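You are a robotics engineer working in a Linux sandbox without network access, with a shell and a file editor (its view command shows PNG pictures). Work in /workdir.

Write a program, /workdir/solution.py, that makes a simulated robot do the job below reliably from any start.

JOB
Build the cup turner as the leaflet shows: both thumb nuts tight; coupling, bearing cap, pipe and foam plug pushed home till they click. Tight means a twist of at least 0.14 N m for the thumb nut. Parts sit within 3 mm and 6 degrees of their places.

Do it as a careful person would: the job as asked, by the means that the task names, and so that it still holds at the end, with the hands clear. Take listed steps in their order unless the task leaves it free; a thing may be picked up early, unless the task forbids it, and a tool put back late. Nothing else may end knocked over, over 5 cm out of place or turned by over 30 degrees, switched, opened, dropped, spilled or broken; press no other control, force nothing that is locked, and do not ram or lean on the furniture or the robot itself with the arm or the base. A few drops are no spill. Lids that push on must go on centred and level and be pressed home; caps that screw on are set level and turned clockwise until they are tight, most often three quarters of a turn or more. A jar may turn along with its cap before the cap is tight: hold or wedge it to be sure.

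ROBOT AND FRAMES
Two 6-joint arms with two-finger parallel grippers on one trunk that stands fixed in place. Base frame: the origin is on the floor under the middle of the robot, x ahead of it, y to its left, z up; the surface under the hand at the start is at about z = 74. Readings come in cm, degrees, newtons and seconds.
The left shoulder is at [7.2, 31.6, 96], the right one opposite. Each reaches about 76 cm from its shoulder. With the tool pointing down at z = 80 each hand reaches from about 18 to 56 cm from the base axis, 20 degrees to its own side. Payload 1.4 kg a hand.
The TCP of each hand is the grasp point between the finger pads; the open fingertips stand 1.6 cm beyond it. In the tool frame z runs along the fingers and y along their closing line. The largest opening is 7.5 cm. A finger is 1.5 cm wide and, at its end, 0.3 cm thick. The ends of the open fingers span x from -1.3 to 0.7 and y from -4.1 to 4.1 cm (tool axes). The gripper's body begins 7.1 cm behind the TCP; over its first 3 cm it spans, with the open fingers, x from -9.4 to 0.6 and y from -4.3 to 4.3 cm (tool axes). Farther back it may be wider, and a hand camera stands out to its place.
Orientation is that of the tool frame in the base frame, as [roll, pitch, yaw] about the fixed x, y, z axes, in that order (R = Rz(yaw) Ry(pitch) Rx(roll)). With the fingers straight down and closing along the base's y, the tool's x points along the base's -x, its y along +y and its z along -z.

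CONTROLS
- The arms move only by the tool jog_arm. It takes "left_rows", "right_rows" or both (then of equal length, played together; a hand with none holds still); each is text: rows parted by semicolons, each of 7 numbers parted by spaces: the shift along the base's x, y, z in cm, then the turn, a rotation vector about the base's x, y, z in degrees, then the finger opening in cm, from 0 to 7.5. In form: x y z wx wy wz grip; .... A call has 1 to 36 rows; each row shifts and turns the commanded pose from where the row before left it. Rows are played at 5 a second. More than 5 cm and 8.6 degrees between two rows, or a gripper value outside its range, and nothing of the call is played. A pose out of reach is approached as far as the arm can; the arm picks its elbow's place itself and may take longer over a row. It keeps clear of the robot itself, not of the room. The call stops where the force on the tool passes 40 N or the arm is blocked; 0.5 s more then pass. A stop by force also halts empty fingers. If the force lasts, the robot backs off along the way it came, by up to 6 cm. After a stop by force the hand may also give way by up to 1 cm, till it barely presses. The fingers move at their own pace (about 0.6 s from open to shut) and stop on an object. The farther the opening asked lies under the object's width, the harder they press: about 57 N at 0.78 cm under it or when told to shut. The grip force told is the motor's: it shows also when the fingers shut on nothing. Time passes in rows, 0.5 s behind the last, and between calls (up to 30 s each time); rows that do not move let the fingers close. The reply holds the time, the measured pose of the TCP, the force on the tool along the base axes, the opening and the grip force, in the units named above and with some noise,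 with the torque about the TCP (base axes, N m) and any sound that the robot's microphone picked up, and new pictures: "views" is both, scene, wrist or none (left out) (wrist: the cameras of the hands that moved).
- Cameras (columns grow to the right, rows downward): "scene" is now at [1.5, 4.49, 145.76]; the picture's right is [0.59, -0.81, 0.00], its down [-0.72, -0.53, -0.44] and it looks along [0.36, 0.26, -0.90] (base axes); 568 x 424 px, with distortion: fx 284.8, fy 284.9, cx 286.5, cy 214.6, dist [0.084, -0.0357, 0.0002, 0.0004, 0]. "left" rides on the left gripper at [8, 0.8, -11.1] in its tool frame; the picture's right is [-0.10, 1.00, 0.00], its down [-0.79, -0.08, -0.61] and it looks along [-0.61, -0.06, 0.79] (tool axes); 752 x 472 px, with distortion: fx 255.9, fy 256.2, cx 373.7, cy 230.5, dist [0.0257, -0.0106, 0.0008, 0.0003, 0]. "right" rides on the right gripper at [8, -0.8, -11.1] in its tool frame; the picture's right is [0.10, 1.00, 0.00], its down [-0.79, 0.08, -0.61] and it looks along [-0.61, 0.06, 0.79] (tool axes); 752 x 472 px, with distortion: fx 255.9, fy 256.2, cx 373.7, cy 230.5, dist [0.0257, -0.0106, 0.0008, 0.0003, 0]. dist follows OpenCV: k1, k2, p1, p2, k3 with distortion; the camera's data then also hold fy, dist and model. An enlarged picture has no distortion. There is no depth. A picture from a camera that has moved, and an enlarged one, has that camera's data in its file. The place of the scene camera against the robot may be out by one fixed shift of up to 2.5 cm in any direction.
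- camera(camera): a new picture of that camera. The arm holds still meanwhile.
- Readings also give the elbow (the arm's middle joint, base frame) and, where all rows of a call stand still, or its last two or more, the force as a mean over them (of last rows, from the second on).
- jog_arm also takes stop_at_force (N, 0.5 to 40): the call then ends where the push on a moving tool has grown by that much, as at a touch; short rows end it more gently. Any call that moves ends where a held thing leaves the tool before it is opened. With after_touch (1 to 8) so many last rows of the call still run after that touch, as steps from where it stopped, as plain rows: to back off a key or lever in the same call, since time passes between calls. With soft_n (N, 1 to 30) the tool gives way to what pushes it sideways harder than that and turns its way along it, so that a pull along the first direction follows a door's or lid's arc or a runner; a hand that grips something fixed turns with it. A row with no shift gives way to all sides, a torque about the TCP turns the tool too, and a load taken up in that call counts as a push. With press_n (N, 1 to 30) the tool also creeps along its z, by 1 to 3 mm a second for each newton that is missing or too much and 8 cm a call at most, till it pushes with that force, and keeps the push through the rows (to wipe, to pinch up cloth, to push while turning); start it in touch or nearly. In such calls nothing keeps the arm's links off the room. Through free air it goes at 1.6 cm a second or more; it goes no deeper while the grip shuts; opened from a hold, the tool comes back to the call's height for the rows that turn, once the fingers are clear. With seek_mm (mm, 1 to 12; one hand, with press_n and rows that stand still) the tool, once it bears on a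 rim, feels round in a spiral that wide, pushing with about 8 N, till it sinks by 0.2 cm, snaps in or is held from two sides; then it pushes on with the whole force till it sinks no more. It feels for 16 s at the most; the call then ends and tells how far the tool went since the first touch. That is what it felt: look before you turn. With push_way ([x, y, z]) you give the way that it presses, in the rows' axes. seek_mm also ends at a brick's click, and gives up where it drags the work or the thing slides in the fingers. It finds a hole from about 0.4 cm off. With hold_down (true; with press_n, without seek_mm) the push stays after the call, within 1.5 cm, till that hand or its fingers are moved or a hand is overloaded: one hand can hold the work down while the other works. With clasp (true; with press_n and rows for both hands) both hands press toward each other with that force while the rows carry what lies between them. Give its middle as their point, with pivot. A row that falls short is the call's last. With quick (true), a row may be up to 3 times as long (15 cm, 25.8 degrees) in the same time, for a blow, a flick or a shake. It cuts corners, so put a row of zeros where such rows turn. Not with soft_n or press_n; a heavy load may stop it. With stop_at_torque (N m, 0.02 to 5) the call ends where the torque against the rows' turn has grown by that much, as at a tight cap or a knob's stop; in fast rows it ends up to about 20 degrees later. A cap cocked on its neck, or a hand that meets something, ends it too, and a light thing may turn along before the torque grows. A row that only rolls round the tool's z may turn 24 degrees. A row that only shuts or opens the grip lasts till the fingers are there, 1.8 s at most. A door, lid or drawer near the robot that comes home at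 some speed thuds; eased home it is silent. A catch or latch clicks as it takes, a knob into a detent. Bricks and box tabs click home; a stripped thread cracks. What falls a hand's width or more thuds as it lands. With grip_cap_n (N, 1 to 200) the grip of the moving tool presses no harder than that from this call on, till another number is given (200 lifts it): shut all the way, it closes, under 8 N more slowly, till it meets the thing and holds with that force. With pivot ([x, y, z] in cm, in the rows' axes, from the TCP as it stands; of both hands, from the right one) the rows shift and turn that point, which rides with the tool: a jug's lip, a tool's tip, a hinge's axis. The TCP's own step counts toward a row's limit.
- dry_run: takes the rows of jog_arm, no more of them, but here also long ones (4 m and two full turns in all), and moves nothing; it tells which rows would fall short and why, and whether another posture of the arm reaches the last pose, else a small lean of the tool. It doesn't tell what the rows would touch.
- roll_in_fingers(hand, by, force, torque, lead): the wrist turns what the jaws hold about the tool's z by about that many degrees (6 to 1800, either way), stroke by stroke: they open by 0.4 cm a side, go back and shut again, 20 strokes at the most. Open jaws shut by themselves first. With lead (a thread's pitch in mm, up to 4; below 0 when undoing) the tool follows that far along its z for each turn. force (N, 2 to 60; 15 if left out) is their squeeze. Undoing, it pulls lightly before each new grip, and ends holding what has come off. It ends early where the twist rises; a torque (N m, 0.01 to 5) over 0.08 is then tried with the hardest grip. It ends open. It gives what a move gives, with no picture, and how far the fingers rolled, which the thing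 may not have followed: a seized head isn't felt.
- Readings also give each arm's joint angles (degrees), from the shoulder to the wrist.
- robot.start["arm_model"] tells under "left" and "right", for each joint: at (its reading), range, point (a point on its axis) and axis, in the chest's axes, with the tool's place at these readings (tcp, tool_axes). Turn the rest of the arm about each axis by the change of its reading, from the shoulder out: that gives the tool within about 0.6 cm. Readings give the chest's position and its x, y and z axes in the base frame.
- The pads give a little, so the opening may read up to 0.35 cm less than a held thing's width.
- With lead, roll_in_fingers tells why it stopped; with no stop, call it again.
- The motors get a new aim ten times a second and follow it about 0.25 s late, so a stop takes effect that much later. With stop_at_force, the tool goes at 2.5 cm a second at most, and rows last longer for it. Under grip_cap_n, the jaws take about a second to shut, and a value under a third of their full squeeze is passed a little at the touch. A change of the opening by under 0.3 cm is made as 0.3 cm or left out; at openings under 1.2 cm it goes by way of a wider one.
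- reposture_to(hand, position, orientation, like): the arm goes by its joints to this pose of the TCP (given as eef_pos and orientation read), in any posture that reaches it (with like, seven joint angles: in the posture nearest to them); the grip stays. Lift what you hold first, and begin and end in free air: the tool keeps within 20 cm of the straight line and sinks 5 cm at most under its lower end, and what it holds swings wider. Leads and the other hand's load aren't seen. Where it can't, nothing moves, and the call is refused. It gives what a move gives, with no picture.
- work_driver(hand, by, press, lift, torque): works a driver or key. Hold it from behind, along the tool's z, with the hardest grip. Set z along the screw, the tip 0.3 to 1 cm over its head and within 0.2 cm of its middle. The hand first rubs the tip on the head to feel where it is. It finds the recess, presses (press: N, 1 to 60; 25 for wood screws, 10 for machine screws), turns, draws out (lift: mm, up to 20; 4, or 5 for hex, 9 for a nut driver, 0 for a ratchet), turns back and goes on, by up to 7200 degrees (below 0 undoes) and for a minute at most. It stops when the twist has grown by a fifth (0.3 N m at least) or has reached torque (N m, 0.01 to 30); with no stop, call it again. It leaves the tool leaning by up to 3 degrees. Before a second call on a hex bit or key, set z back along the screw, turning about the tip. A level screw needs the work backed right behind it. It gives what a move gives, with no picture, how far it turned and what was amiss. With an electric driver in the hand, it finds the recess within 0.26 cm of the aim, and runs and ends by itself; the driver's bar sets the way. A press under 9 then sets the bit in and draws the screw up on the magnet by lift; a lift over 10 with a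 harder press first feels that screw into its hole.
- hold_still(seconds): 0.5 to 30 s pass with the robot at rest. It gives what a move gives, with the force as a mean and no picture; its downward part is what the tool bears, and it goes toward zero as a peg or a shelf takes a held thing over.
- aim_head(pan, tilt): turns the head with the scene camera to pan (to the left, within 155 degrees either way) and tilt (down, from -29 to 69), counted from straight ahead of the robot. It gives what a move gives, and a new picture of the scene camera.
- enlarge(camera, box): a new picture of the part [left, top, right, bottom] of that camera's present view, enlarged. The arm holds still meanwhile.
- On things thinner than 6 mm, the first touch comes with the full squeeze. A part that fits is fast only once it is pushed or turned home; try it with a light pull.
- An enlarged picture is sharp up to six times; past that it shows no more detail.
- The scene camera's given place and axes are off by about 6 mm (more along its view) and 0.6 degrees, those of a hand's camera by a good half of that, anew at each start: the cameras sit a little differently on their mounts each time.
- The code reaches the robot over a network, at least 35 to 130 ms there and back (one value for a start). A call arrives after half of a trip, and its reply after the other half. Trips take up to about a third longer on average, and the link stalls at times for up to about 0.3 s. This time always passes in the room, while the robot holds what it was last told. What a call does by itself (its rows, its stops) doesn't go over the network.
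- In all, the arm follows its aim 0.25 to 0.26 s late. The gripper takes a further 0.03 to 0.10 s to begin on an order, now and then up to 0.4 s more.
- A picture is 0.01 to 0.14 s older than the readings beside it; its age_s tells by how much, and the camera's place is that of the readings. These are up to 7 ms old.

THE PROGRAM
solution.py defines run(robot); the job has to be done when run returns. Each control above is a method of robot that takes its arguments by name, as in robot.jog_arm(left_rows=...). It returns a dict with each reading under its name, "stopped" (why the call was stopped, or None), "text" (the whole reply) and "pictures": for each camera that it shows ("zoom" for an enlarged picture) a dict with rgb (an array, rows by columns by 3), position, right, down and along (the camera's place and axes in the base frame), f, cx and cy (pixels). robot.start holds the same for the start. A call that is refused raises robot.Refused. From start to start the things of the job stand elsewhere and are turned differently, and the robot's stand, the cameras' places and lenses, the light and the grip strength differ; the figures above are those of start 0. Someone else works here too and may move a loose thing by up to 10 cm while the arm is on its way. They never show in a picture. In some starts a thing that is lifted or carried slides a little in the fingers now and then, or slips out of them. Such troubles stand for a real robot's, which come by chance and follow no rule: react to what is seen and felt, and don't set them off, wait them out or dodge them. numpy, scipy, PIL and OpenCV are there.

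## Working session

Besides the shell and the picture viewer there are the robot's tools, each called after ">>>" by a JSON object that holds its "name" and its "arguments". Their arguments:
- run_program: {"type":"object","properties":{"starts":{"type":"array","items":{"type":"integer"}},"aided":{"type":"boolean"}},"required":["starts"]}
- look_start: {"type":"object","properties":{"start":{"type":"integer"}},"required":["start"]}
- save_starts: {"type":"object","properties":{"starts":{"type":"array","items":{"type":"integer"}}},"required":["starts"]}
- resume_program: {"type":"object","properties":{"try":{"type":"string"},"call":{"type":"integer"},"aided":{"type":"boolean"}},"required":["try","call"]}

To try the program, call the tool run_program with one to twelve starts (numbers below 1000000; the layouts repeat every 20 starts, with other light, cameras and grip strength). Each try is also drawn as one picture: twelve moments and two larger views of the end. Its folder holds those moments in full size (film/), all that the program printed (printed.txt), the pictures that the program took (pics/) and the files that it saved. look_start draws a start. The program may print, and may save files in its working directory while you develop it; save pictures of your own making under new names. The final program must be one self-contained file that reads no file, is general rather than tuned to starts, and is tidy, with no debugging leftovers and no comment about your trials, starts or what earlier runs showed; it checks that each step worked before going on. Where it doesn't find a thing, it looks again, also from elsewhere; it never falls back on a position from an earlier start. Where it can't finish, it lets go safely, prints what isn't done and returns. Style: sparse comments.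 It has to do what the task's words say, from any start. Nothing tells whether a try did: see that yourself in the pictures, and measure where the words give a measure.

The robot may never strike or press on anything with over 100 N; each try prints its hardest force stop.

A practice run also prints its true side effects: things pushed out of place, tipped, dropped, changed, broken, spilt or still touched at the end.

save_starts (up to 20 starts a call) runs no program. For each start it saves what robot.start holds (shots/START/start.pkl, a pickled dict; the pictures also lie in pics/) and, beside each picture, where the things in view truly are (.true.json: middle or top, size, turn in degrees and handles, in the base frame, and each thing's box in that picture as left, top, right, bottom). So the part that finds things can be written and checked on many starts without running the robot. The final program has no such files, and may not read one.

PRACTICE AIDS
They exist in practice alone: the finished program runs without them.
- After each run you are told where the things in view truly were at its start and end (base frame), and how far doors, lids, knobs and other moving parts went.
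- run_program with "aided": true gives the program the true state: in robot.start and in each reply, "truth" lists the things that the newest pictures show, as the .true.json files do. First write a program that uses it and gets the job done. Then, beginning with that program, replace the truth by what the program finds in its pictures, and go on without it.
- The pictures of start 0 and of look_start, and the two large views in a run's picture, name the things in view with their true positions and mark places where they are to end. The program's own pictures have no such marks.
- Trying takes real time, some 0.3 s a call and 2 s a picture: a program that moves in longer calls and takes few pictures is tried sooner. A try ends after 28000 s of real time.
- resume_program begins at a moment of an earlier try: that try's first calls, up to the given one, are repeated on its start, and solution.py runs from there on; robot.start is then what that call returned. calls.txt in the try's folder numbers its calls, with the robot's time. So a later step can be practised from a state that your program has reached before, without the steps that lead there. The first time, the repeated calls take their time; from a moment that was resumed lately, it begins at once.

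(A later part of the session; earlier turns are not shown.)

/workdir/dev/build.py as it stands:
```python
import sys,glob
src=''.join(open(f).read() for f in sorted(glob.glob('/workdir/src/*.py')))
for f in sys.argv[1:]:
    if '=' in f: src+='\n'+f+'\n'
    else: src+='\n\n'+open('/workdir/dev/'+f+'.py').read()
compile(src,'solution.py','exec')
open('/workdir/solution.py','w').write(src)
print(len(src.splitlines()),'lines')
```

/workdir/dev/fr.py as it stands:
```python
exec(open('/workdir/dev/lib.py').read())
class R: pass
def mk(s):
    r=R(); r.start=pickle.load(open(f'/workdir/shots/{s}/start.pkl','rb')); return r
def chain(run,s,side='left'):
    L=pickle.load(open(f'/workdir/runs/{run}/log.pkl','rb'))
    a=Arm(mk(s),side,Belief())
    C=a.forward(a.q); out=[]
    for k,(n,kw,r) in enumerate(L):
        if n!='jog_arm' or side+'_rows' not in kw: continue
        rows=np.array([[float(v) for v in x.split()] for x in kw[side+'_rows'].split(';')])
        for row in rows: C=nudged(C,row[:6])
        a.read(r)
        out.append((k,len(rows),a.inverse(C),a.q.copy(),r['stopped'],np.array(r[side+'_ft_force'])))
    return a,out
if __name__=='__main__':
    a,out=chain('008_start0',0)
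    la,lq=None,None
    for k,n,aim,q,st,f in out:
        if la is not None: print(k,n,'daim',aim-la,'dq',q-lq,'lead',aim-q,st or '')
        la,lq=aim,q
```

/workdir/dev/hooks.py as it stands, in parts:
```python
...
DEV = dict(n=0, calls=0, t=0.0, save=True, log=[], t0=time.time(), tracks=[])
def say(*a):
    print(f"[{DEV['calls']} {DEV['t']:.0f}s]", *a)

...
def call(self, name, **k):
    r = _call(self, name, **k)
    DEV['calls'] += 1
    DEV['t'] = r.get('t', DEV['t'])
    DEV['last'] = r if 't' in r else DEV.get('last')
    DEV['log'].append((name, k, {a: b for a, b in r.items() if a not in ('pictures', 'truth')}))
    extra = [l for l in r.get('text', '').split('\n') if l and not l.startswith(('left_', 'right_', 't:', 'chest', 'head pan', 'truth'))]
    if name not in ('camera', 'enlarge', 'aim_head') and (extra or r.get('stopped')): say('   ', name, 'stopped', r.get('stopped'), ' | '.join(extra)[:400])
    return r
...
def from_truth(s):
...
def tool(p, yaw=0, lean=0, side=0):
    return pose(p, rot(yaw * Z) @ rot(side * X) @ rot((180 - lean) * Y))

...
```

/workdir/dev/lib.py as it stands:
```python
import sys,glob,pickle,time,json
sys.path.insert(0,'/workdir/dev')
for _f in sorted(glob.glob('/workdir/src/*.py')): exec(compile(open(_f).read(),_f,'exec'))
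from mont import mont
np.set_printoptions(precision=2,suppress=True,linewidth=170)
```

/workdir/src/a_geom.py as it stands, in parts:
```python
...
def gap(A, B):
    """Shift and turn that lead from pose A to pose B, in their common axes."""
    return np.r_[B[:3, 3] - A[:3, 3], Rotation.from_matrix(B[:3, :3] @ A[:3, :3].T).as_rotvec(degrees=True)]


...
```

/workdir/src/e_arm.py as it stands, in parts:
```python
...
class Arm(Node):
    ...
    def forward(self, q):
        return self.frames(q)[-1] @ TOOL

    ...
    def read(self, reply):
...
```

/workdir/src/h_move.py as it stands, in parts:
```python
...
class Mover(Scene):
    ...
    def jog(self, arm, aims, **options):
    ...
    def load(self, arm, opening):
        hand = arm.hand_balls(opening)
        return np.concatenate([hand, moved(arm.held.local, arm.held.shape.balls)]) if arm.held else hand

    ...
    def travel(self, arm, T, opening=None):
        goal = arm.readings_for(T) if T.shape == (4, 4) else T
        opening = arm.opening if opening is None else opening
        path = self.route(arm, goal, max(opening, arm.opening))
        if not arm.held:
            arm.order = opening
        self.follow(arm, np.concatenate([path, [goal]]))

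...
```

```bash
cd /workdir; sed -i "s/if l and not l.startswith(('left_', 'right_', 't:', 'chest', 'head pan', 'truth'))/if l and not l.startswith(('left_', 'right_', 't:', 'chest', 'head pan', 'truth', 'left joints', 'right joints'))/" dev/hooks.py
cat > dev/t2.py <<'E'
def main(robot):
    s = Mover(robot); from_truth(s)
    a = s.left; B = s.things['base'].T
    rng = np.random.default_rng(0)
    F = np.array([.2, .65, .5, .55, .45, .35])
    def go(aims): s.jog(a, list(aims))
    def dither(aim, top, n):
        go([aim + (-1) ** k * F * amp for k, amp in enumerate(np.linspace(top, 0.5, n))] + [aim, aim])
    for T in (tool(B[:3, 3] + (0, 5, 10), 0, 0), tool(B[:3, 3] + (14, 5, 12), -70, 15)):
        s.travel(a, T)
        # step response
        aim = a.aim + 1.5; q0 = a.q.copy(); go([aim]); say('step', a.q - q0)
        for k in range(4): go([aim]); say('  wait', a.q - q0)
        # slow hysteresis
        q0 = a.q.copy(); a0 = aim.copy()
        for d in list(np.arange(-0.25, -2.1, -0.25)) + list(np.arange(-1.75, 0.1, 0.25)):
            go([a0 + d] * 3); say(f'hyst {d:.2f}', a.q - q0)
        # dither
        for top, n in ((2.0, 12), (3.0, 12), (4.0, 16)):
            for k in range(5):
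                aim = a0 + rng.normal(size=6) * 0.5
                dither(aim, top, n); say('dither', top, n, aim - a.q)
        # slow dither
        for k in range(5):
            aim = a0 + rng.normal(size=6) * 0.5
            go([aim + (-1) ** k * F * amp for k, amp in enumerate(np.linspace(2, 0.6, 12)) for _ in range(2)] + [aim, aim]); say('slow dither', aim - a.q)
E
python dev/build.py hooks t2
```

```text
1217 lines
```

>>> {"name": "run_program", "arguments": {"starts": [0], "aided": true}}

```text
start 0: the program ran to its end; ended at 242 s after 84 calls; force stops 0; side effects: none; picture: runs/009_start0/film.png
truly, at the start (base frame, cm): turner base middle [32.5, 30.0, 75.0], turned -90.0 degrees; motor upright middle [37.2, 70.3, 81.0], turned -89.0 degrees; pipe upright middle [37.4, 63.3, 80.0], turned -89.0 degrees; drip tray middle [19.7, 11.2, 76.7], turned 67.0 degrees; geared motor middle [37.6, 55.2, 79.0], turned 97.0 degrees; clamp bar middle [45.1, 72.1, 76.4], turned -4.0 degrees; bearing bush middle [31.6, -8.9, 77.6], turned -95.0 degrees; thumb nut middle [31.1, 59.6, 76.4], turned 131.0 degrees; thumb nut middle [29.8, 47.2, 74.6], turned 6.0 degrees; shaft coupling middle [31.8, -1.8, 77.1], turned 89.0 degrees; bearing cap middle [19.9, 66.8, 76.4], turned 180.0 degrees; banded pipe middle [39.8, -0.5, 76.8], turned -95.0 degrees; green foam plug middle [31.9, 6.4, 78.6], turned -91.0 degrees; motor parts board middle [31.4, 62.2, 75.4], turned -89.0 degrees; pipe parts board middle [30.3, -0.3, 75.0], turned -91.0 degrees; purple t-shirt middle [35.1, -39.0, 76.8], its own corners (two of the hem, then the upper outer ends) [[33.3, -45.3, 74.2], [42.0, -42.4, 74.2], [44.7, -39.4, 74.1], [26.9, -43.4, 74.1]],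 the middle of its top edge [37.2, -29.0, 74.2], 20% lying open
truly, at the end (base frame, cm): turner base middle [32.5, 30.0, 75.0], turned -90.0 degrees; motor upright middle [37.2, 70.3, 81.0], turned -89.0 degrees; pipe upright middle [37.4, 63.3, 80.0], turned -89.0 degrees; drip tray middle [19.7, 11.2, 76.7], turned 67.0 degrees; geared motor middle [37.6, 55.2, 79.0], turned 97.0 degrees; clamp bar middle [45.1, 72.1, 76.4], turned -4.0 degrees; bearing bush middle [31.6, -8.9, 77.6], turned -95.0 degrees; thumb nut middle [31.1, 59.6, 76.4], turned 131.0 degrees; thumb nut middle [29.8, 47.2, 74.6], turned 6.0 degrees; shaft coupling middle [31.8, -1.8, 77.1], turned 89.0 degrees; bearing cap middle [19.9, 66.8, 76.4], turned 180.0 degrees; banded pipe middle [39.8, -0.5, 76.8], turned -95.0 degrees; green foam plug middle [31.9, 6.4, 78.6], turned -91.0 degrees; cup turner leaflet middle [64.1, 27.6, 87.3], turned -89.0 degrees; pipe parts board middle [30.3, -0.3, 75.0], turned -91.0 degrees; motor parts board middle [31.4, 62.2, 75.4], turned -89.0 degrees
s] slow dither [ 0.07  0.48 -0.05  0.35 -0.33  0.39]
[44 125s] step [0.77 1.38 0.48 1.67 0.3  0.72]
[45 126s]   wait [0.81 1.39 0.57 1.7  0.27 0.63]
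[46 126s]   wait [0.81 1.39 0.57 1.7  0.27 0.63]
[47 127s]   wait [0.84 1.4  0.55 1.7  0.27 0.66]
[48 128s]   wait [0.86 1.39 0.6  1.66 0.27 0.68]
[49 129s] hyst -0.25 [ 0.1   0.01  0.   -0.02  0.1   0.1 ]
[50 130s] hyst -0.50 [-0.1  -0.03  0.03  0.   -0.   -0.  ]
[51 131s] hyst -0.75 [-0.21 -0.05 -0.04 -0.03 -0.07  0.01]
[52 132s] hyst -1.00 [-0.32 -0.06 -0.11 -0.15 -0.13 -0.04]
[53 134s] hyst -1.25 [-0.41 -0.02 -0.72 -0.15 -0.17 -0.57]
[54 135s] hyst -1.50 [-0.74  0.04 -1.06 -0.55 -0.42 -0.82]
[55 136s] hyst -1.75 [-0.99 -0.08 -0.93 -0.94 -0.54 -0.97]
[56 137s] hyst -2.00 [-1.46 -0.15 -1.2  -0.94 -1.08 -1.24]
[57 138s] hyst -1.75 [-1.21 -0.12 -1.29 -0.87 -0.98 -1.19]
[58 140s] hyst -1.50 [-1.14 -0.15 -1.19 -0.95 -0.97 -1.12]
[59 141s] hyst -1.25 [-1.06 -0.1  -1.23 -0.84 -0.9  -1.17]
[60 142s] hyst -1.00 [-0.81 -0.19 -0.89 -0.83 -0.75 -0.9 ]
[61 143s] hyst -0.75 [-0.78 -0.09 -0.77 -0.64 -0.74 -0.98]
[62 144s] hyst -0.50 [-0.29 -0.1  -0.27 -0.44 -0.29 -0.58]
[63 145s] hyst -0.25 [-0.17 -0.1  -0.11 -0.19 -0.2  -0.17]
[64 146s] hyst 0.00 [ 0.09  0.04  0.31  0.05  0.   -0.02]
[65 150s] dither 2.0 12 [ 0.47 -0.12 -0.33 -0.04  0.17 -0.06]
[66 153s] dither 2.0 12 [ 0.2  -0.22 -0.29  0.24  0.11 -0.11]
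[67 156s] dither 2.0 12 [ 0.35  0.05 -0.3   0.21  0.25 -0.02]
[68 160s] dither 2.0 12 [ 0.33 -0.42 -0.1  -0.03  0.17  0.24]
[69 163s] dither 2.0 12 [ 0.43 -0.53 -0.12  0.03  0.21  0.02]
[70 167s] dither 3.0 12 [ 0.37 -0.34 -0.05 -0.12  0.29  0.23]
[71 172s] dither 3.0 12 [ 0.35 -0.34 -0.1   0.16  0.16 -0.13]
[72 176s] dither 3.0 12 [ 0.31 -0.45  0.09 -0.33  0.14 -0.05]
[73 180s] dither 3.0 12 [ 0.29 -0.45  0.06 -0.02  0.23 -0.05]
[74 184s] dither 3.0 12 [ 0.24 -0.45  0.28 -0.29  0.19  0.02]
[75 190s] dither 4.0 16 [ 0.28 -0.36 -0.   -0.09  0.15 -0.1 ]
[76 196s] dither 4.0 16 [ 0.12 -0.39  0.2  -0.28  0.17  0.04]
[77 201s] dither 4.0 16 [ 0.2  -0.51  0.31 -0.27  0.35 -0.11]
[78 207s] dither 4.0 16 [ 0.26 -0.18 -0.15  0.    0.46 -0.04]
[79 213s] dither 4.0 16 [ 0.22 -0.38  0.16 -0.05  0.4  -0.06]
[80 219s] slow dither [ 0.16 -0.43  0.1   0.19  0.14 -0.04]
[81 224s] slow dither [ 0.17 -0.43 -0.18  0.44  0.13 -0.13]
[82 230s] slow dither [ 0.19 -0.51  0.26 -0.1   0.35  0.16]
[83 236s] slow dither [ 0.16 -0.5   0.18  0.01  0.41  0.18]
[84 242s] slow dither [ 0.14 -0.51  0.15 -0.02  0.39 -0.19]
[84 242s] done 83s real, cpu 3
```

```bash
cd /workdir; head -48 runs/009_start0/printed.txt
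```

```text
[2 6s] step [1.49 0.03 1.51 0.53 1.07 1.39]
[3 7s]   wait [1.5  0.03 1.52 0.52 1.07 1.31]
[4 8s]   wait [1.52 0.04 1.53 0.5  1.07 1.33]
[5 8s]   wait [1.52 0.02 1.56 0.49 1.07 1.33]
[6 9s]   wait [1.52 0.02 1.56 0.49 1.07 1.33]
[7 10s] hyst -0.25 [-0.09  0.02 -0.02  0.02 -0.1   0.01]
[8 11s] hyst -0.50 [-0.23  0.04 -0.   -0.13 -0.11 -0.03]
[9 13s] hyst -0.75 [-0.36 -0.    0.01 -0.18 -0.22 -0.06]
[10 14s] hyst -1.00 [-0.58 -0.01 -0.17 -0.29 -0.26 -0.18]
[11 15s] hyst -1.25 [-0.8   0.01 -0.3  -0.48 -0.29 -0.31]
[12 16s] hyst -1.50 [-1.15 -0.17 -0.52 -0.6  -0.86 -0.85]
[13 17s] hyst -1.75 [-1.41 -0.68 -0.83 -1.16 -1.07 -1.02]
[14 18s] hyst -2.00 [-1.54 -0.78 -1.   -1.18 -1.21 -1.44]
[15 20s] hyst -1.75 [-1.46 -0.81 -0.95 -1.31 -1.13 -1.37]
[16 21s] hyst -1.50 [-1.35 -0.75 -0.99 -1.24 -1.11 -1.36]
[17 22s] hyst -1.25 [-1.25 -0.81 -0.86 -1.33 -1.01 -1.16]
[18 23s] hyst -1.00 [-1.15 -0.75 -0.67 -1.18 -0.95 -1.05]
[19 24s] hyst -0.75 [-0.98 -0.69 -0.5  -1.1  -1.01 -0.99]
[20 25s] hyst -0.50 [-0.4  -0.72 -0.05 -0.96 -0.63 -0.51]
[21 26s] hyst -0.25 [-0.36 -0.39  0.01 -0.44 -0.61 -0.26]
[22 28s] hyst 0.00 [-0.07 -0.1   0.21 -0.08 -0.29 -0.07]
[23 31s] dither 2.0 12 [-0.02  0.57 -0.2   0.22 -0.2   0.19]
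[24 34s] dither 2.0 12 [ 0.05  0.66 -0.08  0.03 -0.35  0.12]
[25 38s] dither 2.0 12 [-0.05  0.54 -0.03 -0.   -0.27  0.36]
[26 41s] dither 2.0 12 [ 0.08  0.59 -0.13 -0.05 -0.21  0.33]
[27 44s] dither 2.0 12 [ 0.02  0.43 -0.36  0.35 -0.26  0.28]
[28 48s] dither 3.0 12 [ 0.03  0.56 -0.24  0.43 -0.3   0.41]
[29 52s] dither 3.0 12 [ 0.04  0.7  -0.3   0.03 -0.34  0.31]
[30 56s] dither 3.0 12 [ 0.04  0.69 -0.34  0.3  -0.06  0.34]
[31 60s] dither 3.0 12 [ 0.16  0.67 -0.24  0.23 -0.22  0.28]
[32 64s] dither 3.0 12 [ 0.07  0.73 -0.31  0.09 -0.24  0.26]
[33 70s] dither 4.0 16 [ 0.05  0.64 -0.21  0.27 -0.25  0.23]
[34 75s] dither 4.0 16 [ 0.08  0.62 -0.16  0.34 -0.14  0.43]
[35 81s] dither 4.0 16 [-0.01  0.71 -0.35  0.38 -0.29  0.35]
[36 87s] dither 4.0 16 [ 0.05  0.71 -0.15  0.13 -0.23  0.16]
[37 92s] dither 4.0 16 [ 0.07  0.67  0.03  0.03 -0.26  0.23]
[38 98s] slow dither [ 0.    0.72 -0.1   0.14 -0.36  0.26]
[39 104s] slow dither [-0.05  0.6  -0.26  0.37 -0.32  0.27]
[40 110s] slow dither [-0.03  0.43 -0.26  0.47 -0.24  0.06]
[41 115s] slow dither [-0.12  0.59 -0.11  0.51 -0.29  0.3 ]
[42 121s] slow dither [ 0.07  0.48 -0.05  0.35 -0.33  0.39]
[44 125s] step [0.77 1.38 0.48 1.67 0.3  0.72]
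[45 126s]   wait [0.81 1.39 0.57 1.7  0.27 0.63]
[46 126s]   wait [0.81 1.39 0.57 1.7  0.27 0.63]
[47 127s]   wait [0.84 1.4  0.55 1.7  0.27 0.66]
[48 128s]   wait [0.86 1.39 0.6  1.66 0.27 0.68]
[49 129s] hyst -0.25 [ 0.1   0.01  0.   -0.02  0.1   0.1 ]
[50 130s] hyst -0.50 [-0.1  -0.03  0.03  0.   -0.   -0.  ]
```

```bash
cd /workdir; cat > dev/fr2.py <<'E'
exec(open('/workdir/dev/fr.py').read().split("if __name__")[0])
a,out=chain('009_start0',0)
L=pickle.load(open('/workdir/runs/009_start0/log.pkl','rb'))
D=[]
for k,n,aim,q,st,f in out:
    j=np.delete(L[k][2]['left_joint angles'],2)
    D.append(j-q)
    print(k+1,n,gap(a.forward(q),a.forward(aim)), 'lead by joints',aim-j)
D=np.array(D); print(D.mean(0),D.std(0))
E
python dev/fr2.py
```

```text
1 16 [ 0.21 -0.15  0.24  0.01 -1.27 -0.09] lead by joints [ 0.16 -1.02  0.59 -0.79 -0.2   0.17]
2 1 [-0.53 -0.13 -0.26  0.1   1.2  -0.03] lead by joints [0.26 0.34 0.49 0.36 0.31 0.26]
3 1 [-0.53 -0.13 -0.26  0.1   1.2   0.07] lead by joints [0.26 0.34 0.39 0.36 0.31 0.26]
4 1 [-0.53 -0.12 -0.25  0.1   1.2   0.07] lead by joints [0.26 0.34 0.39 0.36 0.31 0.26]
5 1 [-0.52 -0.12 -0.25  0.1   1.2   0.07] lead by joints [0.26 0.34 0.39 0.36 0.31 0.26]
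6 1 [-0.52 -0.12 -0.25  0.1   1.2   0.07] lead by joints [0.26 0.34 0.39 0.36 0.31 0.26]
7 3 [-0.2  -0.03 -0.12  0.03  0.42 -0.02] lead by joints [0.01 0.1  0.14 0.1  0.06 0.01]
8 3 [ 0.08  0.    0.05 -0.12 -0.26 -0.1 ] lead by joints [-0.04 -0.15 -0.01 -0.06 -0.09 -0.14]
9 3 [ 0.37  0.07  0.19 -0.17 -0.93 -0.2 ] lead by joints [-0.19 -0.39 -0.26 -0.32 -0.34 -0.39]
10 3 [ 0.53  0.06  0.29 -0.32 -1.41 -0.29] lead by joints [-0.24 -0.63 -0.41 -0.47 -0.5  -0.54]
11 3 [ 0.7   0.05  0.44 -0.45 -1.9  -0.38] lead by joints [-0.19 -0.78 -0.56 -0.53 -0.75 -0.58]
12 3 [ 0.78  0.09  0.48 -0.09 -2.07 -0.19] lead by joints [-0.14 -1.02 -0.41 -0.69 -0.5  -0.33]
13 3 [ 0.56  0.05  0.38 -0.22 -1.46 -0.29] lead by joints [-0.09 -0.67 -0.46 -0.25 -0.45 -0.48]
14 3 [ 0.73  0.1   0.46 -0.24 -1.94  0.  ] lead by joints [-0.24 -0.81 -0.51 -0.5  -0.6  -0.23]
15 3 [ 0.4  -0.01  0.3  -0.22 -1.06  0.01] lead by joints [-0.09 -0.57 -0.36 -0.15 -0.35 -0.08]
16 3 [ 0.1  -0.08  0.15 -0.1  -0.37  0.11] lead by joints [ 0.06 -0.32 -0.11  0.11 -0.2   0.17]
17 3 [-0.18 -0.15  0.01 -0.07  0.41  0.01] lead by joints [ 0.21 -0.08  0.14  0.27  0.05  0.22]
18 3 [-0.3  -0.19 -0.08  0.07  0.79  0.  ] lead by joints [0.36 0.17 0.19 0.43 0.2  0.36]
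19 3 [-0.47 -0.18 -0.16  0.32  1.27  0.09] lead by joints [0.41 0.41 0.24 0.58 0.46 0.51]
20 3 [-0.47 -0.04 -0.2   0.17  1.45  0.19] lead by joints [ 0.16  0.65 -0.01  0.84  0.41  0.36]
21 3 [-0.46 -0.06 -0.23  0.43  1.32 -0.03] lead by joints [0.31 0.5  0.14 0.5  0.56 0.31]
22 3 [-0.44 -0.06 -0.22  0.4   1.2   0.05] lead by joints [0.36 0.54 0.19 0.46 0.61 0.36]
23 14 [ 0.06 -0.02  0.07  0.01 -0.03 -0.11] lead by joints [ 0.03 -0.03 -0.19  0.22 -0.06 -0.06]
24 14 [ 0.05 -0.08 -0.03 -0.14 -0.05 -0.24] lead by joints [ 0.11  0.02 -0.05 -0.09 -0.1  -0.12]
25 14 [ 0.05 -0.04 -0.   -0.03 -0.13  0.09] lead by joints [ 0.11  0.04 -0.03 -0.02 -0.06  0.11]
26 14 [ 0.12 -0.06  0.01  0.04 -0.21 -0.07] lead by joints [ 0.17 -0.04 -0.08 -0.05 -0.02  0.14]
27 14 [ 0.14 -0.05  0.17 -0.01 -0.21 -0.06] lead by joints [ 0.11 -0.1  -0.38  0.29 -0.02  0.07]
28 17 [ 0.02 -0.09  0.1  -0.09  0.09  0.06] lead by joints [ 0.16 -0.06 -0.3   0.43 -0.08  0.14]
29 17 [ 0.19 -0.08  0.02 -0.08 -0.22 -0.03] lead by joints [ 0.14  0.07 -0.33  0.02 -0.11  0.13]
30 17 [ 0.09 -0.01  0.06  0.16  0.04 -0.04] lead by joints [ 0.14  0.13 -0.28  0.21  0.15  0.03]
31 17 [ 0.07 -0.11  0.03 -0.    0.03 -0.2 ] lead by joints [ 0.16 -0.01 -0.13  0.15  0.01 -0.02]
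32 17 [ 0.16 -0.06  0.02 -0.01 -0.13 -0.11] lead by joints [ 0.12  0.13 -0.3   0.01 -0.09  0.03]
33 25 [ 0.04 -0.07  0.05 -0.05  0.06 -0.13] lead by joints [ 0.15  0.05 -0.15  0.12 -0.03  0.03]
34 25 [-0.03 -0.07  0.04  0.07  0.17  0.02] lead by joints [ 0.15 -0.   -0.08  0.25  0.04  0.2 ]
35 25 [ 0.07 -0.06  0.07 -0.08  0.1   0.05] lead by joints [ 0.07  0.03 -0.3   0.31 -0.12  0.13]
36 25 [ 0.04 -0.06 -0.01 -0.04  0.05 -0.2 ] lead by joints [ 0.19  0.13 -0.11  0.04 -0.09  0.01]
37 25 [-0.02 -0.09 -0.05 -0.05  0.09 -0.14] lead by joints [ 0.13  0.15  0.07  0.02 -0.06  0.01]
38 26 [ 0.   -0.09 -0.03 -0.16  0.11 -0.06] lead by joints [ 0.12  0.13 -0.13  0.09 -0.16  0.07]
39 26 [ 0.03 -0.05  0.07 -0.11  0.07  0.  ] lead by joints [ 0.05  0.07 -0.28  0.34 -0.03  0.05]
40 26 [ 0.03 -0.02  0.16 -0.03  0.02 -0.22] lead by joints [ 0.08 -0.19 -0.18  0.42 -0.04 -0.23]
41 26 [-0.13 -0.04  0.06 -0.13  0.35  0.11] lead by joints [ 0.04 -0.06 -0.11  0.41 -0.13  0.06]
42 26 [-0.06 -0.12  0.08 -0.12  0.13  0.01] lead by joints [ 0.11 -0.14 -0.01  0.34 -0.16  0.14]
43 12 [-0.15 -0.12 -0.24 -0.45  0.8  -0.33] lead by joints [-0.04  0.55 -0.44  0.73 -0.35 -0.31]
44 1 [-0.73 -0.33 -0.7   0.63  2.09 -0.27] lead by joints [0.76 0.76 0.57 0.6  0.86 0.5 ]
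45 1 [-0.68 -0.29 -0.66  0.66  1.99 -0.15] lead by joints [0.66 0.76 0.47 0.6  0.86 0.5 ]
46 1 [-0.68 -0.29 -0.66  0.66  1.99 -0.15] lead by joints [0.66 0.76 0.47 0.6  0.86 0.5 ]
47 1 [-0.69 -0.27 -0.66  0.66  1.99 -0.15] lead by joints [0.66 0.76 0.47 0.6  0.86 0.5 ]
48 1 [-0.68 -0.26 -0.65  0.66  1.99 -0.15] lead by joints [0.66 0.76 0.47 0.6  0.86 0.5 ]
49 3 [-0.37 -0.09 -0.39  0.4   1.13 -0.14] lead by joints [0.31 0.51 0.22 0.36 0.6  0.24]
50 3 [-0.05 -0.07 -0.15  0.33  0.33 -0.23] lead by joints [ 0.26  0.26 -0.04  0.11  0.35 -0.01]
51 3 [ 0.21  0.01  0.07  0.24 -0.38 -0.35] lead by joints [ 0.11  0.01 -0.19 -0.13  0.2  -0.16]
52 3 [ 0.42  0.08  0.31  0.12 -1.   -0.39] lead by joints [-0.04 -0.24 -0.44 -0.28 -0.05 -0.41]
53 3 [ 0.35  0.12  0.36 -0.07 -1.14  0.03] lead by joints [-0.19 -0.5  -0.09 -0.43 -0.3  -0.16]
54 3 [ 0.29  0.06  0.54 -0.06 -1.21 -0.06] lead by joints [-0.14 -0.75 -0.04 -0.27 -0.15 -0.21]
55 3 [ 0.47  0.04  0.8  -0.13 -1.62 -0.17] lead by joints [-0.19 -1.   -0.29 -0.22 -0.4  -0.26]
56 3 [ 0.6  -0.01  0.93  0.23 -1.98 -0.35] lead by joints [ 0.06 -1.15 -0.35 -0.46 -0.05 -0.31]
57 3 [ 0.28 -0.01  0.62  0.25 -1.18 -0.15] lead by joints [ 0.11 -0.9   0.01 -0.22  0.1   0.04]
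58 3 [ 0.   -0.1   0.35  0.38 -0.34 -0.14] lead by joints [ 0.26 -0.65  0.26 -0.07  0.35  0.19]
59 3 [-0.26 -0.21  0.09  0.45  0.38 -0.02] lead by joints [ 0.41 -0.4   0.41  0.17  0.5   0.34]
60 3 [-0.38 -0.19 -0.1   0.5   0.88 -0.04] lead by joints [ 0.46 -0.14  0.36  0.42  0.65  0.49]
61 3 [-0.52 -0.29 -0.25  0.69  1.32  0.07] lead by joints [0.61 0.11 0.41 0.57 0.8  0.74]
62 3 [-0.46 -0.17 -0.31  0.51  1.32  0.14] lead by joints [0.46 0.36 0.16 0.61 0.65 0.59]
63 3 [-0.54 -0.21 -0.51  0.64  1.63 -0.14] lead by joints [0.51 0.61 0.32 0.56 0.8  0.34]
64 3 [-0.48 -0.18 -0.5   0.71  1.6  -0.05] lead by joints [0.56 0.76 0.07 0.6  0.86 0.5 ]
65 14 [ 0.14 -0.15  0.1   0.23 -0.16 -0.33] lead by joints [ 0.36 -0.02 -0.2   0.09  0.19  0.01]
66 14 [-0.    0.01  0.15  0.14  0.05 -0.11] lead by joints [ 0.05 -0.21 -0.12  0.3   0.13 -0.08]
67 14 [-0.04 -0.06 -0.02  0.26  0.3  -0.18] lead by joints [ 0.24  0.13 -0.14  0.32  0.36  0.07]
68 14 [ 0.03 -0.06  0.2   0.24 -0.14  0.09] lead by joints [ 0.17 -0.21 -0.17  0.21  0.14  0.28]
69 14 [ 0.05 -0.12  0.29  0.27 -0.26 -0.21] lead by joints [ 0.32 -0.42  0.02  0.05  0.25  0.13]
70 18 [ 0.02 -0.06  0.13  0.35 -0.1   0.05] lead by joints [ 0.22 -0.2  -0.06  0.05  0.35  0.25]
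71 18 [-0.04 -0.08  0.16  0.2   0.02 -0.28] lead by joints [ 0.21 -0.29  0.07  0.21  0.21 -0.05]
72 18 [ 0.08 -0.04  0.14  0.23 -0.37 -0.17] lead by joints [ 0.19 -0.35  0.17 -0.22  0.2  -0.05]
73 18 [-0.04 -0.02  0.16  0.28 -0.09 -0.15] lead by joints [ 0.09 -0.38  0.2   0.12  0.22 -0.02]
74 18 [-0.07  0.    0.07  0.24 -0.1  -0.02] lead by joints [ 0.07 -0.32  0.43 -0.18  0.29  0.07]
75 26 [ 0.   -0.03  0.12  0.2  -0.13 -0.18] lead by joints [ 0.16 -0.26  0.07  0.    0.23 -0.05]
76 26 [-0.05  0.08  0.06  0.23 -0.11  0.1 ] lead by joints [ 0.02 -0.24  0.24 -0.13  0.29  0.04]
77 26 [-0.09  0.08  0.09  0.4  -0.12 -0.12] lead by joints [ 0.01 -0.36  0.33 -0.08  0.32 -0.1 ]
78 26 [-0.    0.07  0.07  0.5   0.04 -0.11] lead by joints [ 0.12 -0.04 -0.07  0.1   0.55  0.05]
79 26 [-0.12  0.07  0.08  0.43  0.08 -0.09] lead by joints [ 0.06 -0.28  0.25  0.06  0.41 -0.02]
80 26 [-0.17  0.03  0.14  0.16  0.19 -0.  ] lead by joints [ 0.03 -0.28  0.17  0.29  0.26 -0.02]
81 26 [-0.11  0.03  0.25  0.16  0.14 -0.1 ] lead by joints [ 0.06 -0.32 -0.06  0.53  0.22 -0.11]
82 26 [-0.14  0.08  0.12  0.4   0.05  0.15] lead by joints [ 0.03 -0.39  0.22  0.08  0.36  0.22]
83 26 [-0.16  0.11  0.15  0.43  0.1   0.22] lead by joints [ 0.02 -0.44  0.22  0.17  0.35  0.19]
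84 26 [-0.1   0.12  0.17  0.44 -0.06 -0.13] lead by joints [ 0.03 -0.33  0.08  0.24  0.4  -0.09]
[-0.    0.01  0.02 -0.03  0.    0.01] [0.03 0.04 0.06 0.05 0.04 0.04]
```

```bash
cd /workdir; cat > dev/t2.py <<'E'
def main(robot):
    s = Mover(robot); from_truth(s)
    a = s.left; B = s.things['base'].T
    rng = np.random.default_rng(0)
    F = np.array([.2, .65, .5, .55, .45, .35])
    def go(aims): s.jog(a, list(aims))
    def dither(aim, top, n):
        go([aim + (-1) ** k * F * amp for k, amp in enumerate(np.linspace(top, 0.5, n))] + [aim, aim])
    def J(): return np.delete(DEV['last']['left_joint angles'], 2)
    T = tool(B[:3, 3] + (5, 5, 12), 0, 0)
    s.travel(a, T); a0 = a.aim.copy()
    for j in (0, 1, 2, 3, 4):
        dither(a0, 3, 12); p0 = np.array(DEV['last']['left_eef_pos']); e = np.eye(6)[j]; j0 = J()
        v = (a.forward(a.q + e * 0.1) - a.forward(a.q))[:3, 3] * 10
        def dq(): return (np.array(DEV['last']['left_eef_pos']) - p0) @ v / (v @ v)
        out = []
        for d in np.arange(0.1, 1.85, 0.1):
            go([a0 + d * e]); out.append(dq())
        say('joint', j, 'ramp', np.array(out), 'others', J() - j0)
        for n in (1, 3, 6):
            out = []
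            for d in (0, 2, 0.1, 2.1, 0.2, 2.2):
                go(np.linspace(a.aim, a0 + d * e, n + 1)[1:]); out.append(d - dq())
            say('   leads after', n, 'rows', np.array(out))
E
python dev/build.py hooks t2
```

```text
1215 lines
```

>>> {"name": "run_program", "arguments": {"starts": [0], "aided": true}}

```text
start 0: the program ran to its end; ended at 203 s after 186 calls; force stops 0; side effects: none; picture: runs/010_start0/film.png
truly, at the start (base frame, cm): turner base middle [32.5, 30.0, 75.0], turned -90.0 degrees; motor upright middle [37.2, 70.3, 81.0], turned -89.0 degrees; pipe upright middle [37.4, 63.3, 80.0], turned -89.0 degrees; drip tray middle [19.7, 11.2, 76.7], turned 67.0 degrees; geared motor middle [37.6, 55.2, 79.0], turned 97.0 degrees; clamp bar middle [45.1, 72.1, 76.4], turned -4.0 degrees; bearing bush middle [31.6, -8.9, 77.6], turned -95.0 degrees; thumb nut middle [31.1, 59.6, 76.4], turned 131.0 degrees; thumb nut middle [29.8, 47.2, 74.6], turned 6.0 degrees; shaft coupling middle [31.8, -1.8, 77.1], turned 89.0 degrees; bearing cap middle [19.9, 66.8, 76.4], turned 180.0 degrees; banded pipe middle [39.8, -0.5, 76.8], turned -95.0 degrees; green foam plug middle [31.9, 6.4, 78.6], turned -91.0 degrees; motor parts board middle [31.4, 62.2, 75.4], turned -89.0 degrees; pipe parts board middle [30.3, -0.3, 75.0], turned -91.0 degrees; purple t-shirt middle [35.1, -39.0, 76.8], its own corners (two of the hem, then the upper outer ends) [[33.3, -45.3, 74.2], [42.0, -42.4, 74.2], [44.7, -39.4, 74.1], [26.9, -43.4, 74.1]], the middle of its top edge [37.2, -29.0, 74.2], 20% lying open
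truly, at the end (base frame, cm): turner base middle [32.5, 30.0, 75.0], turned -90.0 degrees; motor upright middle [37.2, 70.3, 81.0], turned -89.0 degrees; pipe upright middle [37.4, 63.3, 80.0], turned -89.0 degrees; drip tray middle [19.7, 11.2, 76.7], turned 67.0 degrees; geared motor middle [37.6, 55.2, 79.0], turned 97.0 degrees; clamp bar middle [45.1, 72.1, 76.4], turned -4.0 degrees; bearing bush middle [31.6, -8.9, 77.6], turned -95.0 degrees; thumb nut middle [31.1, 59.6, 76.4], turned 131.0 degrees; thumb nut middle [29.8, 47.2, 74.6], turned 6.0 degrees; shaft coupling middle [31.8, -1.8, 77.1], turned 89.0 degrees; bearing cap middle [19.9, 66.8, 76.4], turned 180.0 degrees; banded pipe middle [39.8, -0.5, 76.8], turned -95.0 degrees; green foam plug middle [31.9, 6.4, 78.6], turned -91.0 degrees; pipe parts board middle [30.3, -0.3, 75.0], turned -91.0 degrees; cup turner leaflet middle [64.1, 27.6, 87.3], turned -89.0 degrees; motor parts board middle [31.4, 62.2, 75.4], turned -89.0 degrees
[20 22s] joint 0 ramp [0.06 0.04 0.06 0.03 0.09 0.26 0.29 0.41 0.55 0.64 0.69 0.7  0.9  0.89 1.07 1.19 1.3  1.33] others [ 1.3  0.  -0.1  0.1 -0.1 -0.2]
[26 27s]    leads after 1 rows [-0.21  0.36 -0.18  0.34 -0.2   0.4 ]
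[32 34s]    leads after 3 rows [-0.11  0.39 -0.14  0.43 -0.13  0.34]
[38 44s]    leads after 6 rows [-0.2   0.44 -0.1   0.46 -0.24  0.47]
[57 62s] joint 1 ramp [ 0.   -0.01  0.    0.04  0.04  0.06  0.09  0.07  0.07  0.12  0.11  0.12  0.12  0.69  0.69  0.68  0.7   0.73] others [-0.1  0.6  0.  -0.1  0.   0. ]
[63 66s]    leads after 1 rows [-0.52  1.09 -0.63  1.26 -0.53  1.35]
[69 73s]    leads after 3 rows [-0.68  0.89 -0.72  1.28 -0.41  0.98]
[75 84s]    leads after 6 rows [-0.77  1.12 -0.57  0.93 -0.77  1.12]
[94 101s] joint 2 ramp [ 0.   -0.01  0.35  0.35  0.33  0.33  0.59  0.62  0.65  0.64  0.78  0.8   0.85  0.94  1.13  1.37  1.57  1.57] others [ 0.1 -0.1  1.6  0.   0.   0. ]
[100 106s]    leads after 1 rows [-0.49  0.2  -0.72  0.28 -0.53  0.14]
[106 113s]    leads after 3 rows [-0.51  0.56 -0.29  0.27 -0.39  0.42]
[112 124s]    leads after 6 rows [-0.24  0.19 -0.37  0.23 -0.3   0.54]
[131 141s] joint 3 ramp [0.24 0.12 0.12 0.13 0.16 0.15 0.35 0.26 0.26 0.26 0.33 0.33 0.59 0.55 0.57 0.56 1.29 1.31] others [0.1 0.  0.1 1.3 0.  0. ]
[137 146s]    leads after 1 rows [-0.53  0.32 -0.53  0.41 -0.72  0.45]
[143 153s]    leads after 3 rows [-0.98  0.55 -0.84  0.69 -0.76  0.36]
[149 164s]    leads after 6 rows [-1.25  0.49 -0.74  0.59 -0.81  0.36]
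[168 181s] joint 4 ramp [ 0.    0.   -0.14  0.    0.1   0.14  0.14  0.34  0.23  0.48  0.44  0.59  0.56  0.85  0.85  0.85  1.13  1.17] others [0.  0.  0.  0.  1.1 0. ]
[174 186s]    leads after 1 rows [-0.13  0.45 -0.47  0.55 -0.23  0.9 ]
[180 193s]    leads after 3 rows [-0.58  0.62 -0.55  0.62 -0.6   0.43]
[186 203s]    leads after 6 rows [-0.48  0.57 -0.52  0.51 -0.26  0.58]
[186 203s] done 80s real, cpu 3
```

```bash
cd /workdir; cat > dev/t2.py <<'E'
def main(robot):
    s = Mover(robot); from_truth(s)
    a = s.left; B = s.things['base'].T
    rng = np.random.default_rng(0)
    def go(aims): s.jog(a, list(aims))
    def dither(aim, F, top, end, n):
        go([aim + (-1) ** k * F * amp for k, amp in enumerate(np.linspace(top, end, n))] + [aim])
    F = np.array([.3, .8, .45, .6, .5, .35])
    for T in (tool(B[:3, 3] + (0, 5, 10), 0, 0), tool(B[:3, 3] + (12, 5, 12), -70, 10)):
        s.travel(a, T); a0 = a.aim.copy()
        for name, f, top, end, n in (('in', F, 2.5, 0.8, 10), ('mix', F * (1, 1, -1, 1, 1, 1), 2.5, 0.8, 10), ('mix2', F * (1, 1, -1, 1, -1, 1), 2.5, 0.8, 10),
                                     ('mix2', F * (1, 1, -1, 1, -1, 1), 2.5, 0.8, 20), ('mix2', F * (1, 1, -1, 1, -1, 1), 1.8, 0.8, 14), ('mix3', F * (1, -1, -1, 1, -1, 1), 2.5, 0.8, 14)):
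            E = []
            for k in range(8):
                aim = a0 + rng.normal(size=6) * 0.4
                dither(aim, f, top, end, n); E.append(gap(a.forward(aim), a.forward(a.q)))
            say(name, top, n, 'mean', np.mean(E, 0), 'sd', np.std(E, 0, ddof=1))
E
python dev/build.py hooks t2
```

```text
1208 lines
```

>>> {"name": "run_program", "arguments": {"starts": [0,3], "aided": true}}

```text
start 0: the program ran to its end; ended at 339 s after 98 calls; force stops 0; side effects: none; picture: runs/011_start0/film.png
truly, at the start (base frame, cm): turner base middle [32.5, 30.0, 75.0], turned -90.0 degrees; motor upright middle [37.2, 70.3, 81.0], turned -89.0 degrees; pipe upright middle [37.4, 63.3, 80.0], turned -89.0 degrees; drip tray middle [19.7, 11.2, 76.7], turned 67.0 degrees; geared motor middle [37.6, 55.2, 79.0], turned 97.0 degrees; clamp bar middle [45.1, 72.1, 76.4], turned -4.0 degrees; bearing bush middle [31.6, -8.9, 77.6], turned -95.0 degrees; thumb nut middle [31.1, 59.6, 76.4], turned 131.0 degrees; thumb nut middle [29.8, 47.2, 74.6], turned 6.0 degrees; shaft coupling middle [31.8, -1.8, 77.1], turned 89.0 degrees; bearing cap middle [19.9, 66.8, 76.4], turned 180.0 degrees; banded pipe middle [39.8, -0.5, 76.8], turned -95.0 degrees; green foam plug middle [31.9, 6.4, 78.6], turned -91.0 degrees; motor parts board middle [31.4, 62.2, 75.4], turned -89.0 degrees; pipe parts board middle [30.3, -0.3, 75.0], turned -91.0 degrees; purple t-shirt middle [35.1, -39.0, 76.8], its own corners (two of the hem, then the upper outer ends) [[33.3, -45.3, 74.2], [42.0, -42.4, 74.2], [44.7, -39.4, 74.1], [26.9, -43.4, 74.1]], the middle of its top edge [37.2, -29.0, 74.2], 20% lying open
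truly, at the end (base frame, cm): turner base middle [32.5, 30.0, 75.0], turned -90.0 degrees; motor upright middle [37.2, 70.3, 81.0], turned -89.0 degrees; pipe upright middle [37.4, 63.3, 80.0], turned -89.0 degrees; drip tray middle [19.7, 11.2, 76.7], turned 67.0 degrees; geared motor middle [37.6, 55.2, 79.0], turned 97.0 degrees; clamp bar middle [45.1, 72.1, 76.4], turned -4.0 degrees; bearing bush middle [31.6, -8.9, 77.6], turned -95.0 degrees; thumb nut middle [31.1, 59.6, 76.4], turned 131.0 degrees; thumb nut middle [29.8, 47.2, 74.6], turned 6.0 degrees; shaft coupling middle [31.8, -1.8, 77.1], turned 89.0 degrees; bearing cap middle [19.9, 66.8, 76.4], turned 180.0 degrees; banded pipe middle [39.8, -0.5, 76.8], turned -95.0 degrees; green foam plug middle [31.9, 6.4, 78.6], turned -91.0 degrees; cup turner leaflet middle [64.1, 27.6, 87.3], turned -89.0 degrees; pipe parts board middle [30.3, -0.3, 75.0], turned -91.0 degrees; motor parts board middle [31.4, 62.2, 75.4], turned -89.0 degrees
[9 31s] in 2.5 10 mean [ 0.03  0.08  0.06  0.26 -0.09 -0.39] sd [0.07 0.05 0.06 0.07 0.15 0.1 ]
[17 53s] mix 2.5 10 mean [ 0.03  0.06  0.08  0.32 -0.15 -0.41] sd [0.04 0.03 0.03 0.13 0.11 0.11]
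[25 75s] mix2 2.5 10 mean [-0.04  0.05  0.07  0.23 -0.05 -0.33] sd [0.06 0.06 0.04 0.08 0.13 0.1 ]
[33 113s] mix2 2.5 20 mean [-0.07  0.07  0.06  0.22 -0.04 -0.26] sd [0.07 0.04 0.03 0.04 0.1  0.09]
[41 142s] mix2 1.8 14 mean [-0.06  0.07  0.02  0.18  0.01 -0.37] sd [0.05 0.06 0.04 0.05 0.07 0.13]
[49 170s] mix3 2.5 14 mean [-0.06  0.03  0.06  0.18 -0.18 -0.53] sd [0.06 0.06 0.05 0.07 0.14 0.11]
[58 199s] in 2.5 10 mean [-0.05 -0.15 -0.3  -0.09  0.57 -0.14] sd [0.04 0.05 0.06 0.09 0.13 0.11]
[66 221s] mix 2.5 10 mean [-0.04 -0.15 -0.35 -0.09  0.66 -0.18] sd [0.08 0.07 0.05 0.07 0.18 0.15]
[74 244s] mix2 2.5 10 mean [-0.09 -0.15 -0.37 -0.13  0.79 -0.05] sd [0.07 0.08 0.05 0.1  0.11 0.08]
[82 282s] mix2 2.5 20 mean [-0.06 -0.18 -0.32 -0.06  0.73 -0.15] sd [0.07 0.07 0.06 0.08 0.2  0.16]
[90 310s] mix2 1.8 14 mean [-0.01 -0.2  -0.31 -0.06  0.74 -0.12] sd [0.03 0.06 0.07 0.1  0.13 0.14]
[98 339s] mix3 2.5 14 mean [-0.   -0.21 -0.28 -0.22  0.7  -0.18] sd [0.06 0.07 0.05 0.02 0.1  0.15]
[98 339s] done 132s real, cpu 4

start 3: the program ran to its end; ended at 347 s after 98 calls; force stops 0; side effects: none; picture: runs/011_start3/film.png
truly, at the start (base frame, cm): turner base middle [26.4, 19.2, 75.0], turned -88.0 degrees; motor upright middle [34.4, 60.4, 81.0], turned -92.0 degrees; pipe upright middle [34.1, 53.4, 80.0], turned -92.0 degrees; drip tray middle [25.4, -14.6, 76.7], turned 35.0 degrees; geared motor middle [33.9, 45.3, 79.0], turned 92.0 degrees; clamp bar middle [18.5, 62.2, 76.4], turned -124.0 degrees; bearing bush middle [34.8, -20.1, 77.6], turned 141.0 degrees; thumb nut middle [25.7, 50.4, 76.4], turned -107.0 degrees; thumb nut middle [30.0, 37.3, 74.6], turned 172.0 degrees; shaft coupling middle [34.5, -13.1, 77.1], turned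 92.0 degrees; bearing cap middle [17.3, 51.3, 76.4], turned -174.0 degrees; banded pipe middle [42.5, -11.3, 76.8], turned 141.0 degrees; green foam plug middle [34.2, -4.9, 78.6], turned -88.0 degrees; pipe parts board middle [33.0, -11.7, 75.0], turned -88.0 degrees; motor parts board middle [28.1, 52.6, 75.4], turned -92.0 degrees; purple t-shirt middle [35.1, -49.0, 76.8], its own corners (two of the hem, then the upper outer ends) [[33.3, -55.3, 74.2], [42.0, -52.4, 74.2], [44.7, -49.4, 74.1], [26.9, -53.4, 74.1]], the middle of its top edge [37.2, -39.0, 74.2], 20% lying open
truly, at the end (base frame, cm): turner base middle [26.4, 19.2, 75.0], turned -88.0 degrees; motor upright middle [34.4, 60.4, 81.0], turned -92.0 degrees; pipe upright middle [34.1, 53.4, 80.0], turned -92.0 degrees; drip tray middle [25.4, -14.6, 76.7], turned 35.0 degrees; geared motor middle [33.9, 45.3, 79.0], turned 92.0 degrees; clamp bar middle [18.5, 62.2, 76.4], turned -124.0 degrees; bearing bush middle [34.8, -20.1, 77.6], turned 141.0 degrees; thumb nut middle [25.7, 50.4, 76.4], turned -107.0 degrees; thumb nut middle [30.0, 37.3, 74.6], turned 172.0 degrees; shaft coupling middle [34.5, -13.1, 77.1], turned 92.0 degrees; bearing cap middle [17.3, 51.3, 76.4], turned -174.0 degrees; banded pipe middle [42.5, -11.3, 76.8], turned 141.0 degrees; green foam plug middle [34.2, -4.9, 78.6], turned -88.0 degrees; pipe parts board middle [33.0, -11.7, 75.0], turned -88.0 degrees; cup turner leaflet middle [64.6, 24.3, 87.3], turned -73.0 degrees; motor parts board middle [28.1, 52.6, 75.4], turned -92.0 degrees
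[9 31s] in 2.5 10 mean [ 0.02  0.09  0.11  0.16 -0.14 -0.02] sd [0.06 0.07 0.05 0.08 0.15 0.09]
[17 54s] mix 2.5 10 mean [ 0.05  0.06  0.16  0.3  -0.3   0.04] sd [0.06 0.03 0.04 0.1  0.13 0.08]
[25 77s] mix2 2.5 10 mean [ 0.1   0.    0.18  0.2  -0.31 -0.02] sd [0.08 0.05 0.04 0.1  0.14 0.11]
[33 116s] mix2 2.5 20 mean [ 0.11 -0.01  0.2   0.21 -0.3   0.07] sd [0.04 0.03 0.03 0.06 0.11 0.13]
[41 145s] mix2 1.8 14 mean [ 0.07 -0.02  0.18  0.27 -0.28 -0.03] sd [0.07 0.03 0.04 0.04 0.14 0.14]
[49 174s] mix3 2.5 14 mean [ 0.06 -0.02  0.19  0.16 -0.17 -0.03] sd [0.06 0.03 0.03 0.09 0.12 0.05]
[58 203s] in 2.5 10 mean [-0.03  0.05 -0.13  0.11 -0.16  0.09] sd [0.08 0.06 0.06 0.11 0.16 0.13]
[66 226s] mix 2.5 10 mean [-0.04  0.03 -0.13  0.08 -0.15  0.04] sd [0.07 0.05 0.04 0.15 0.11 0.11]
[74 249s] mix2 2.5 10 mean [ 0.    0.03 -0.12  0.08 -0.17  0.  ] sd [0.06 0.04 0.06 0.07 0.11 0.18]
[82 288s] mix2 2.5 20 mean [-0.03  0.03 -0.08  0.07 -0.16  0.02] sd [0.07 0.05 0.03 0.07 0.16 0.12]
[90 317s] mix2 1.8 14 mean [ 0.04  0.04 -0.09  0.07 -0.09 -0.02] sd [0.05 0.04 0.04 0.1  0.14 0.16]
[98 347s] mix3 2.5 14 mean [ 0.01  0.02 -0.1   0.06  0.02 -0.02] sd [0.07 0.03 0.06 0.07 0.09 0.07]
[98 347s] done 134s real, cpu 4
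```

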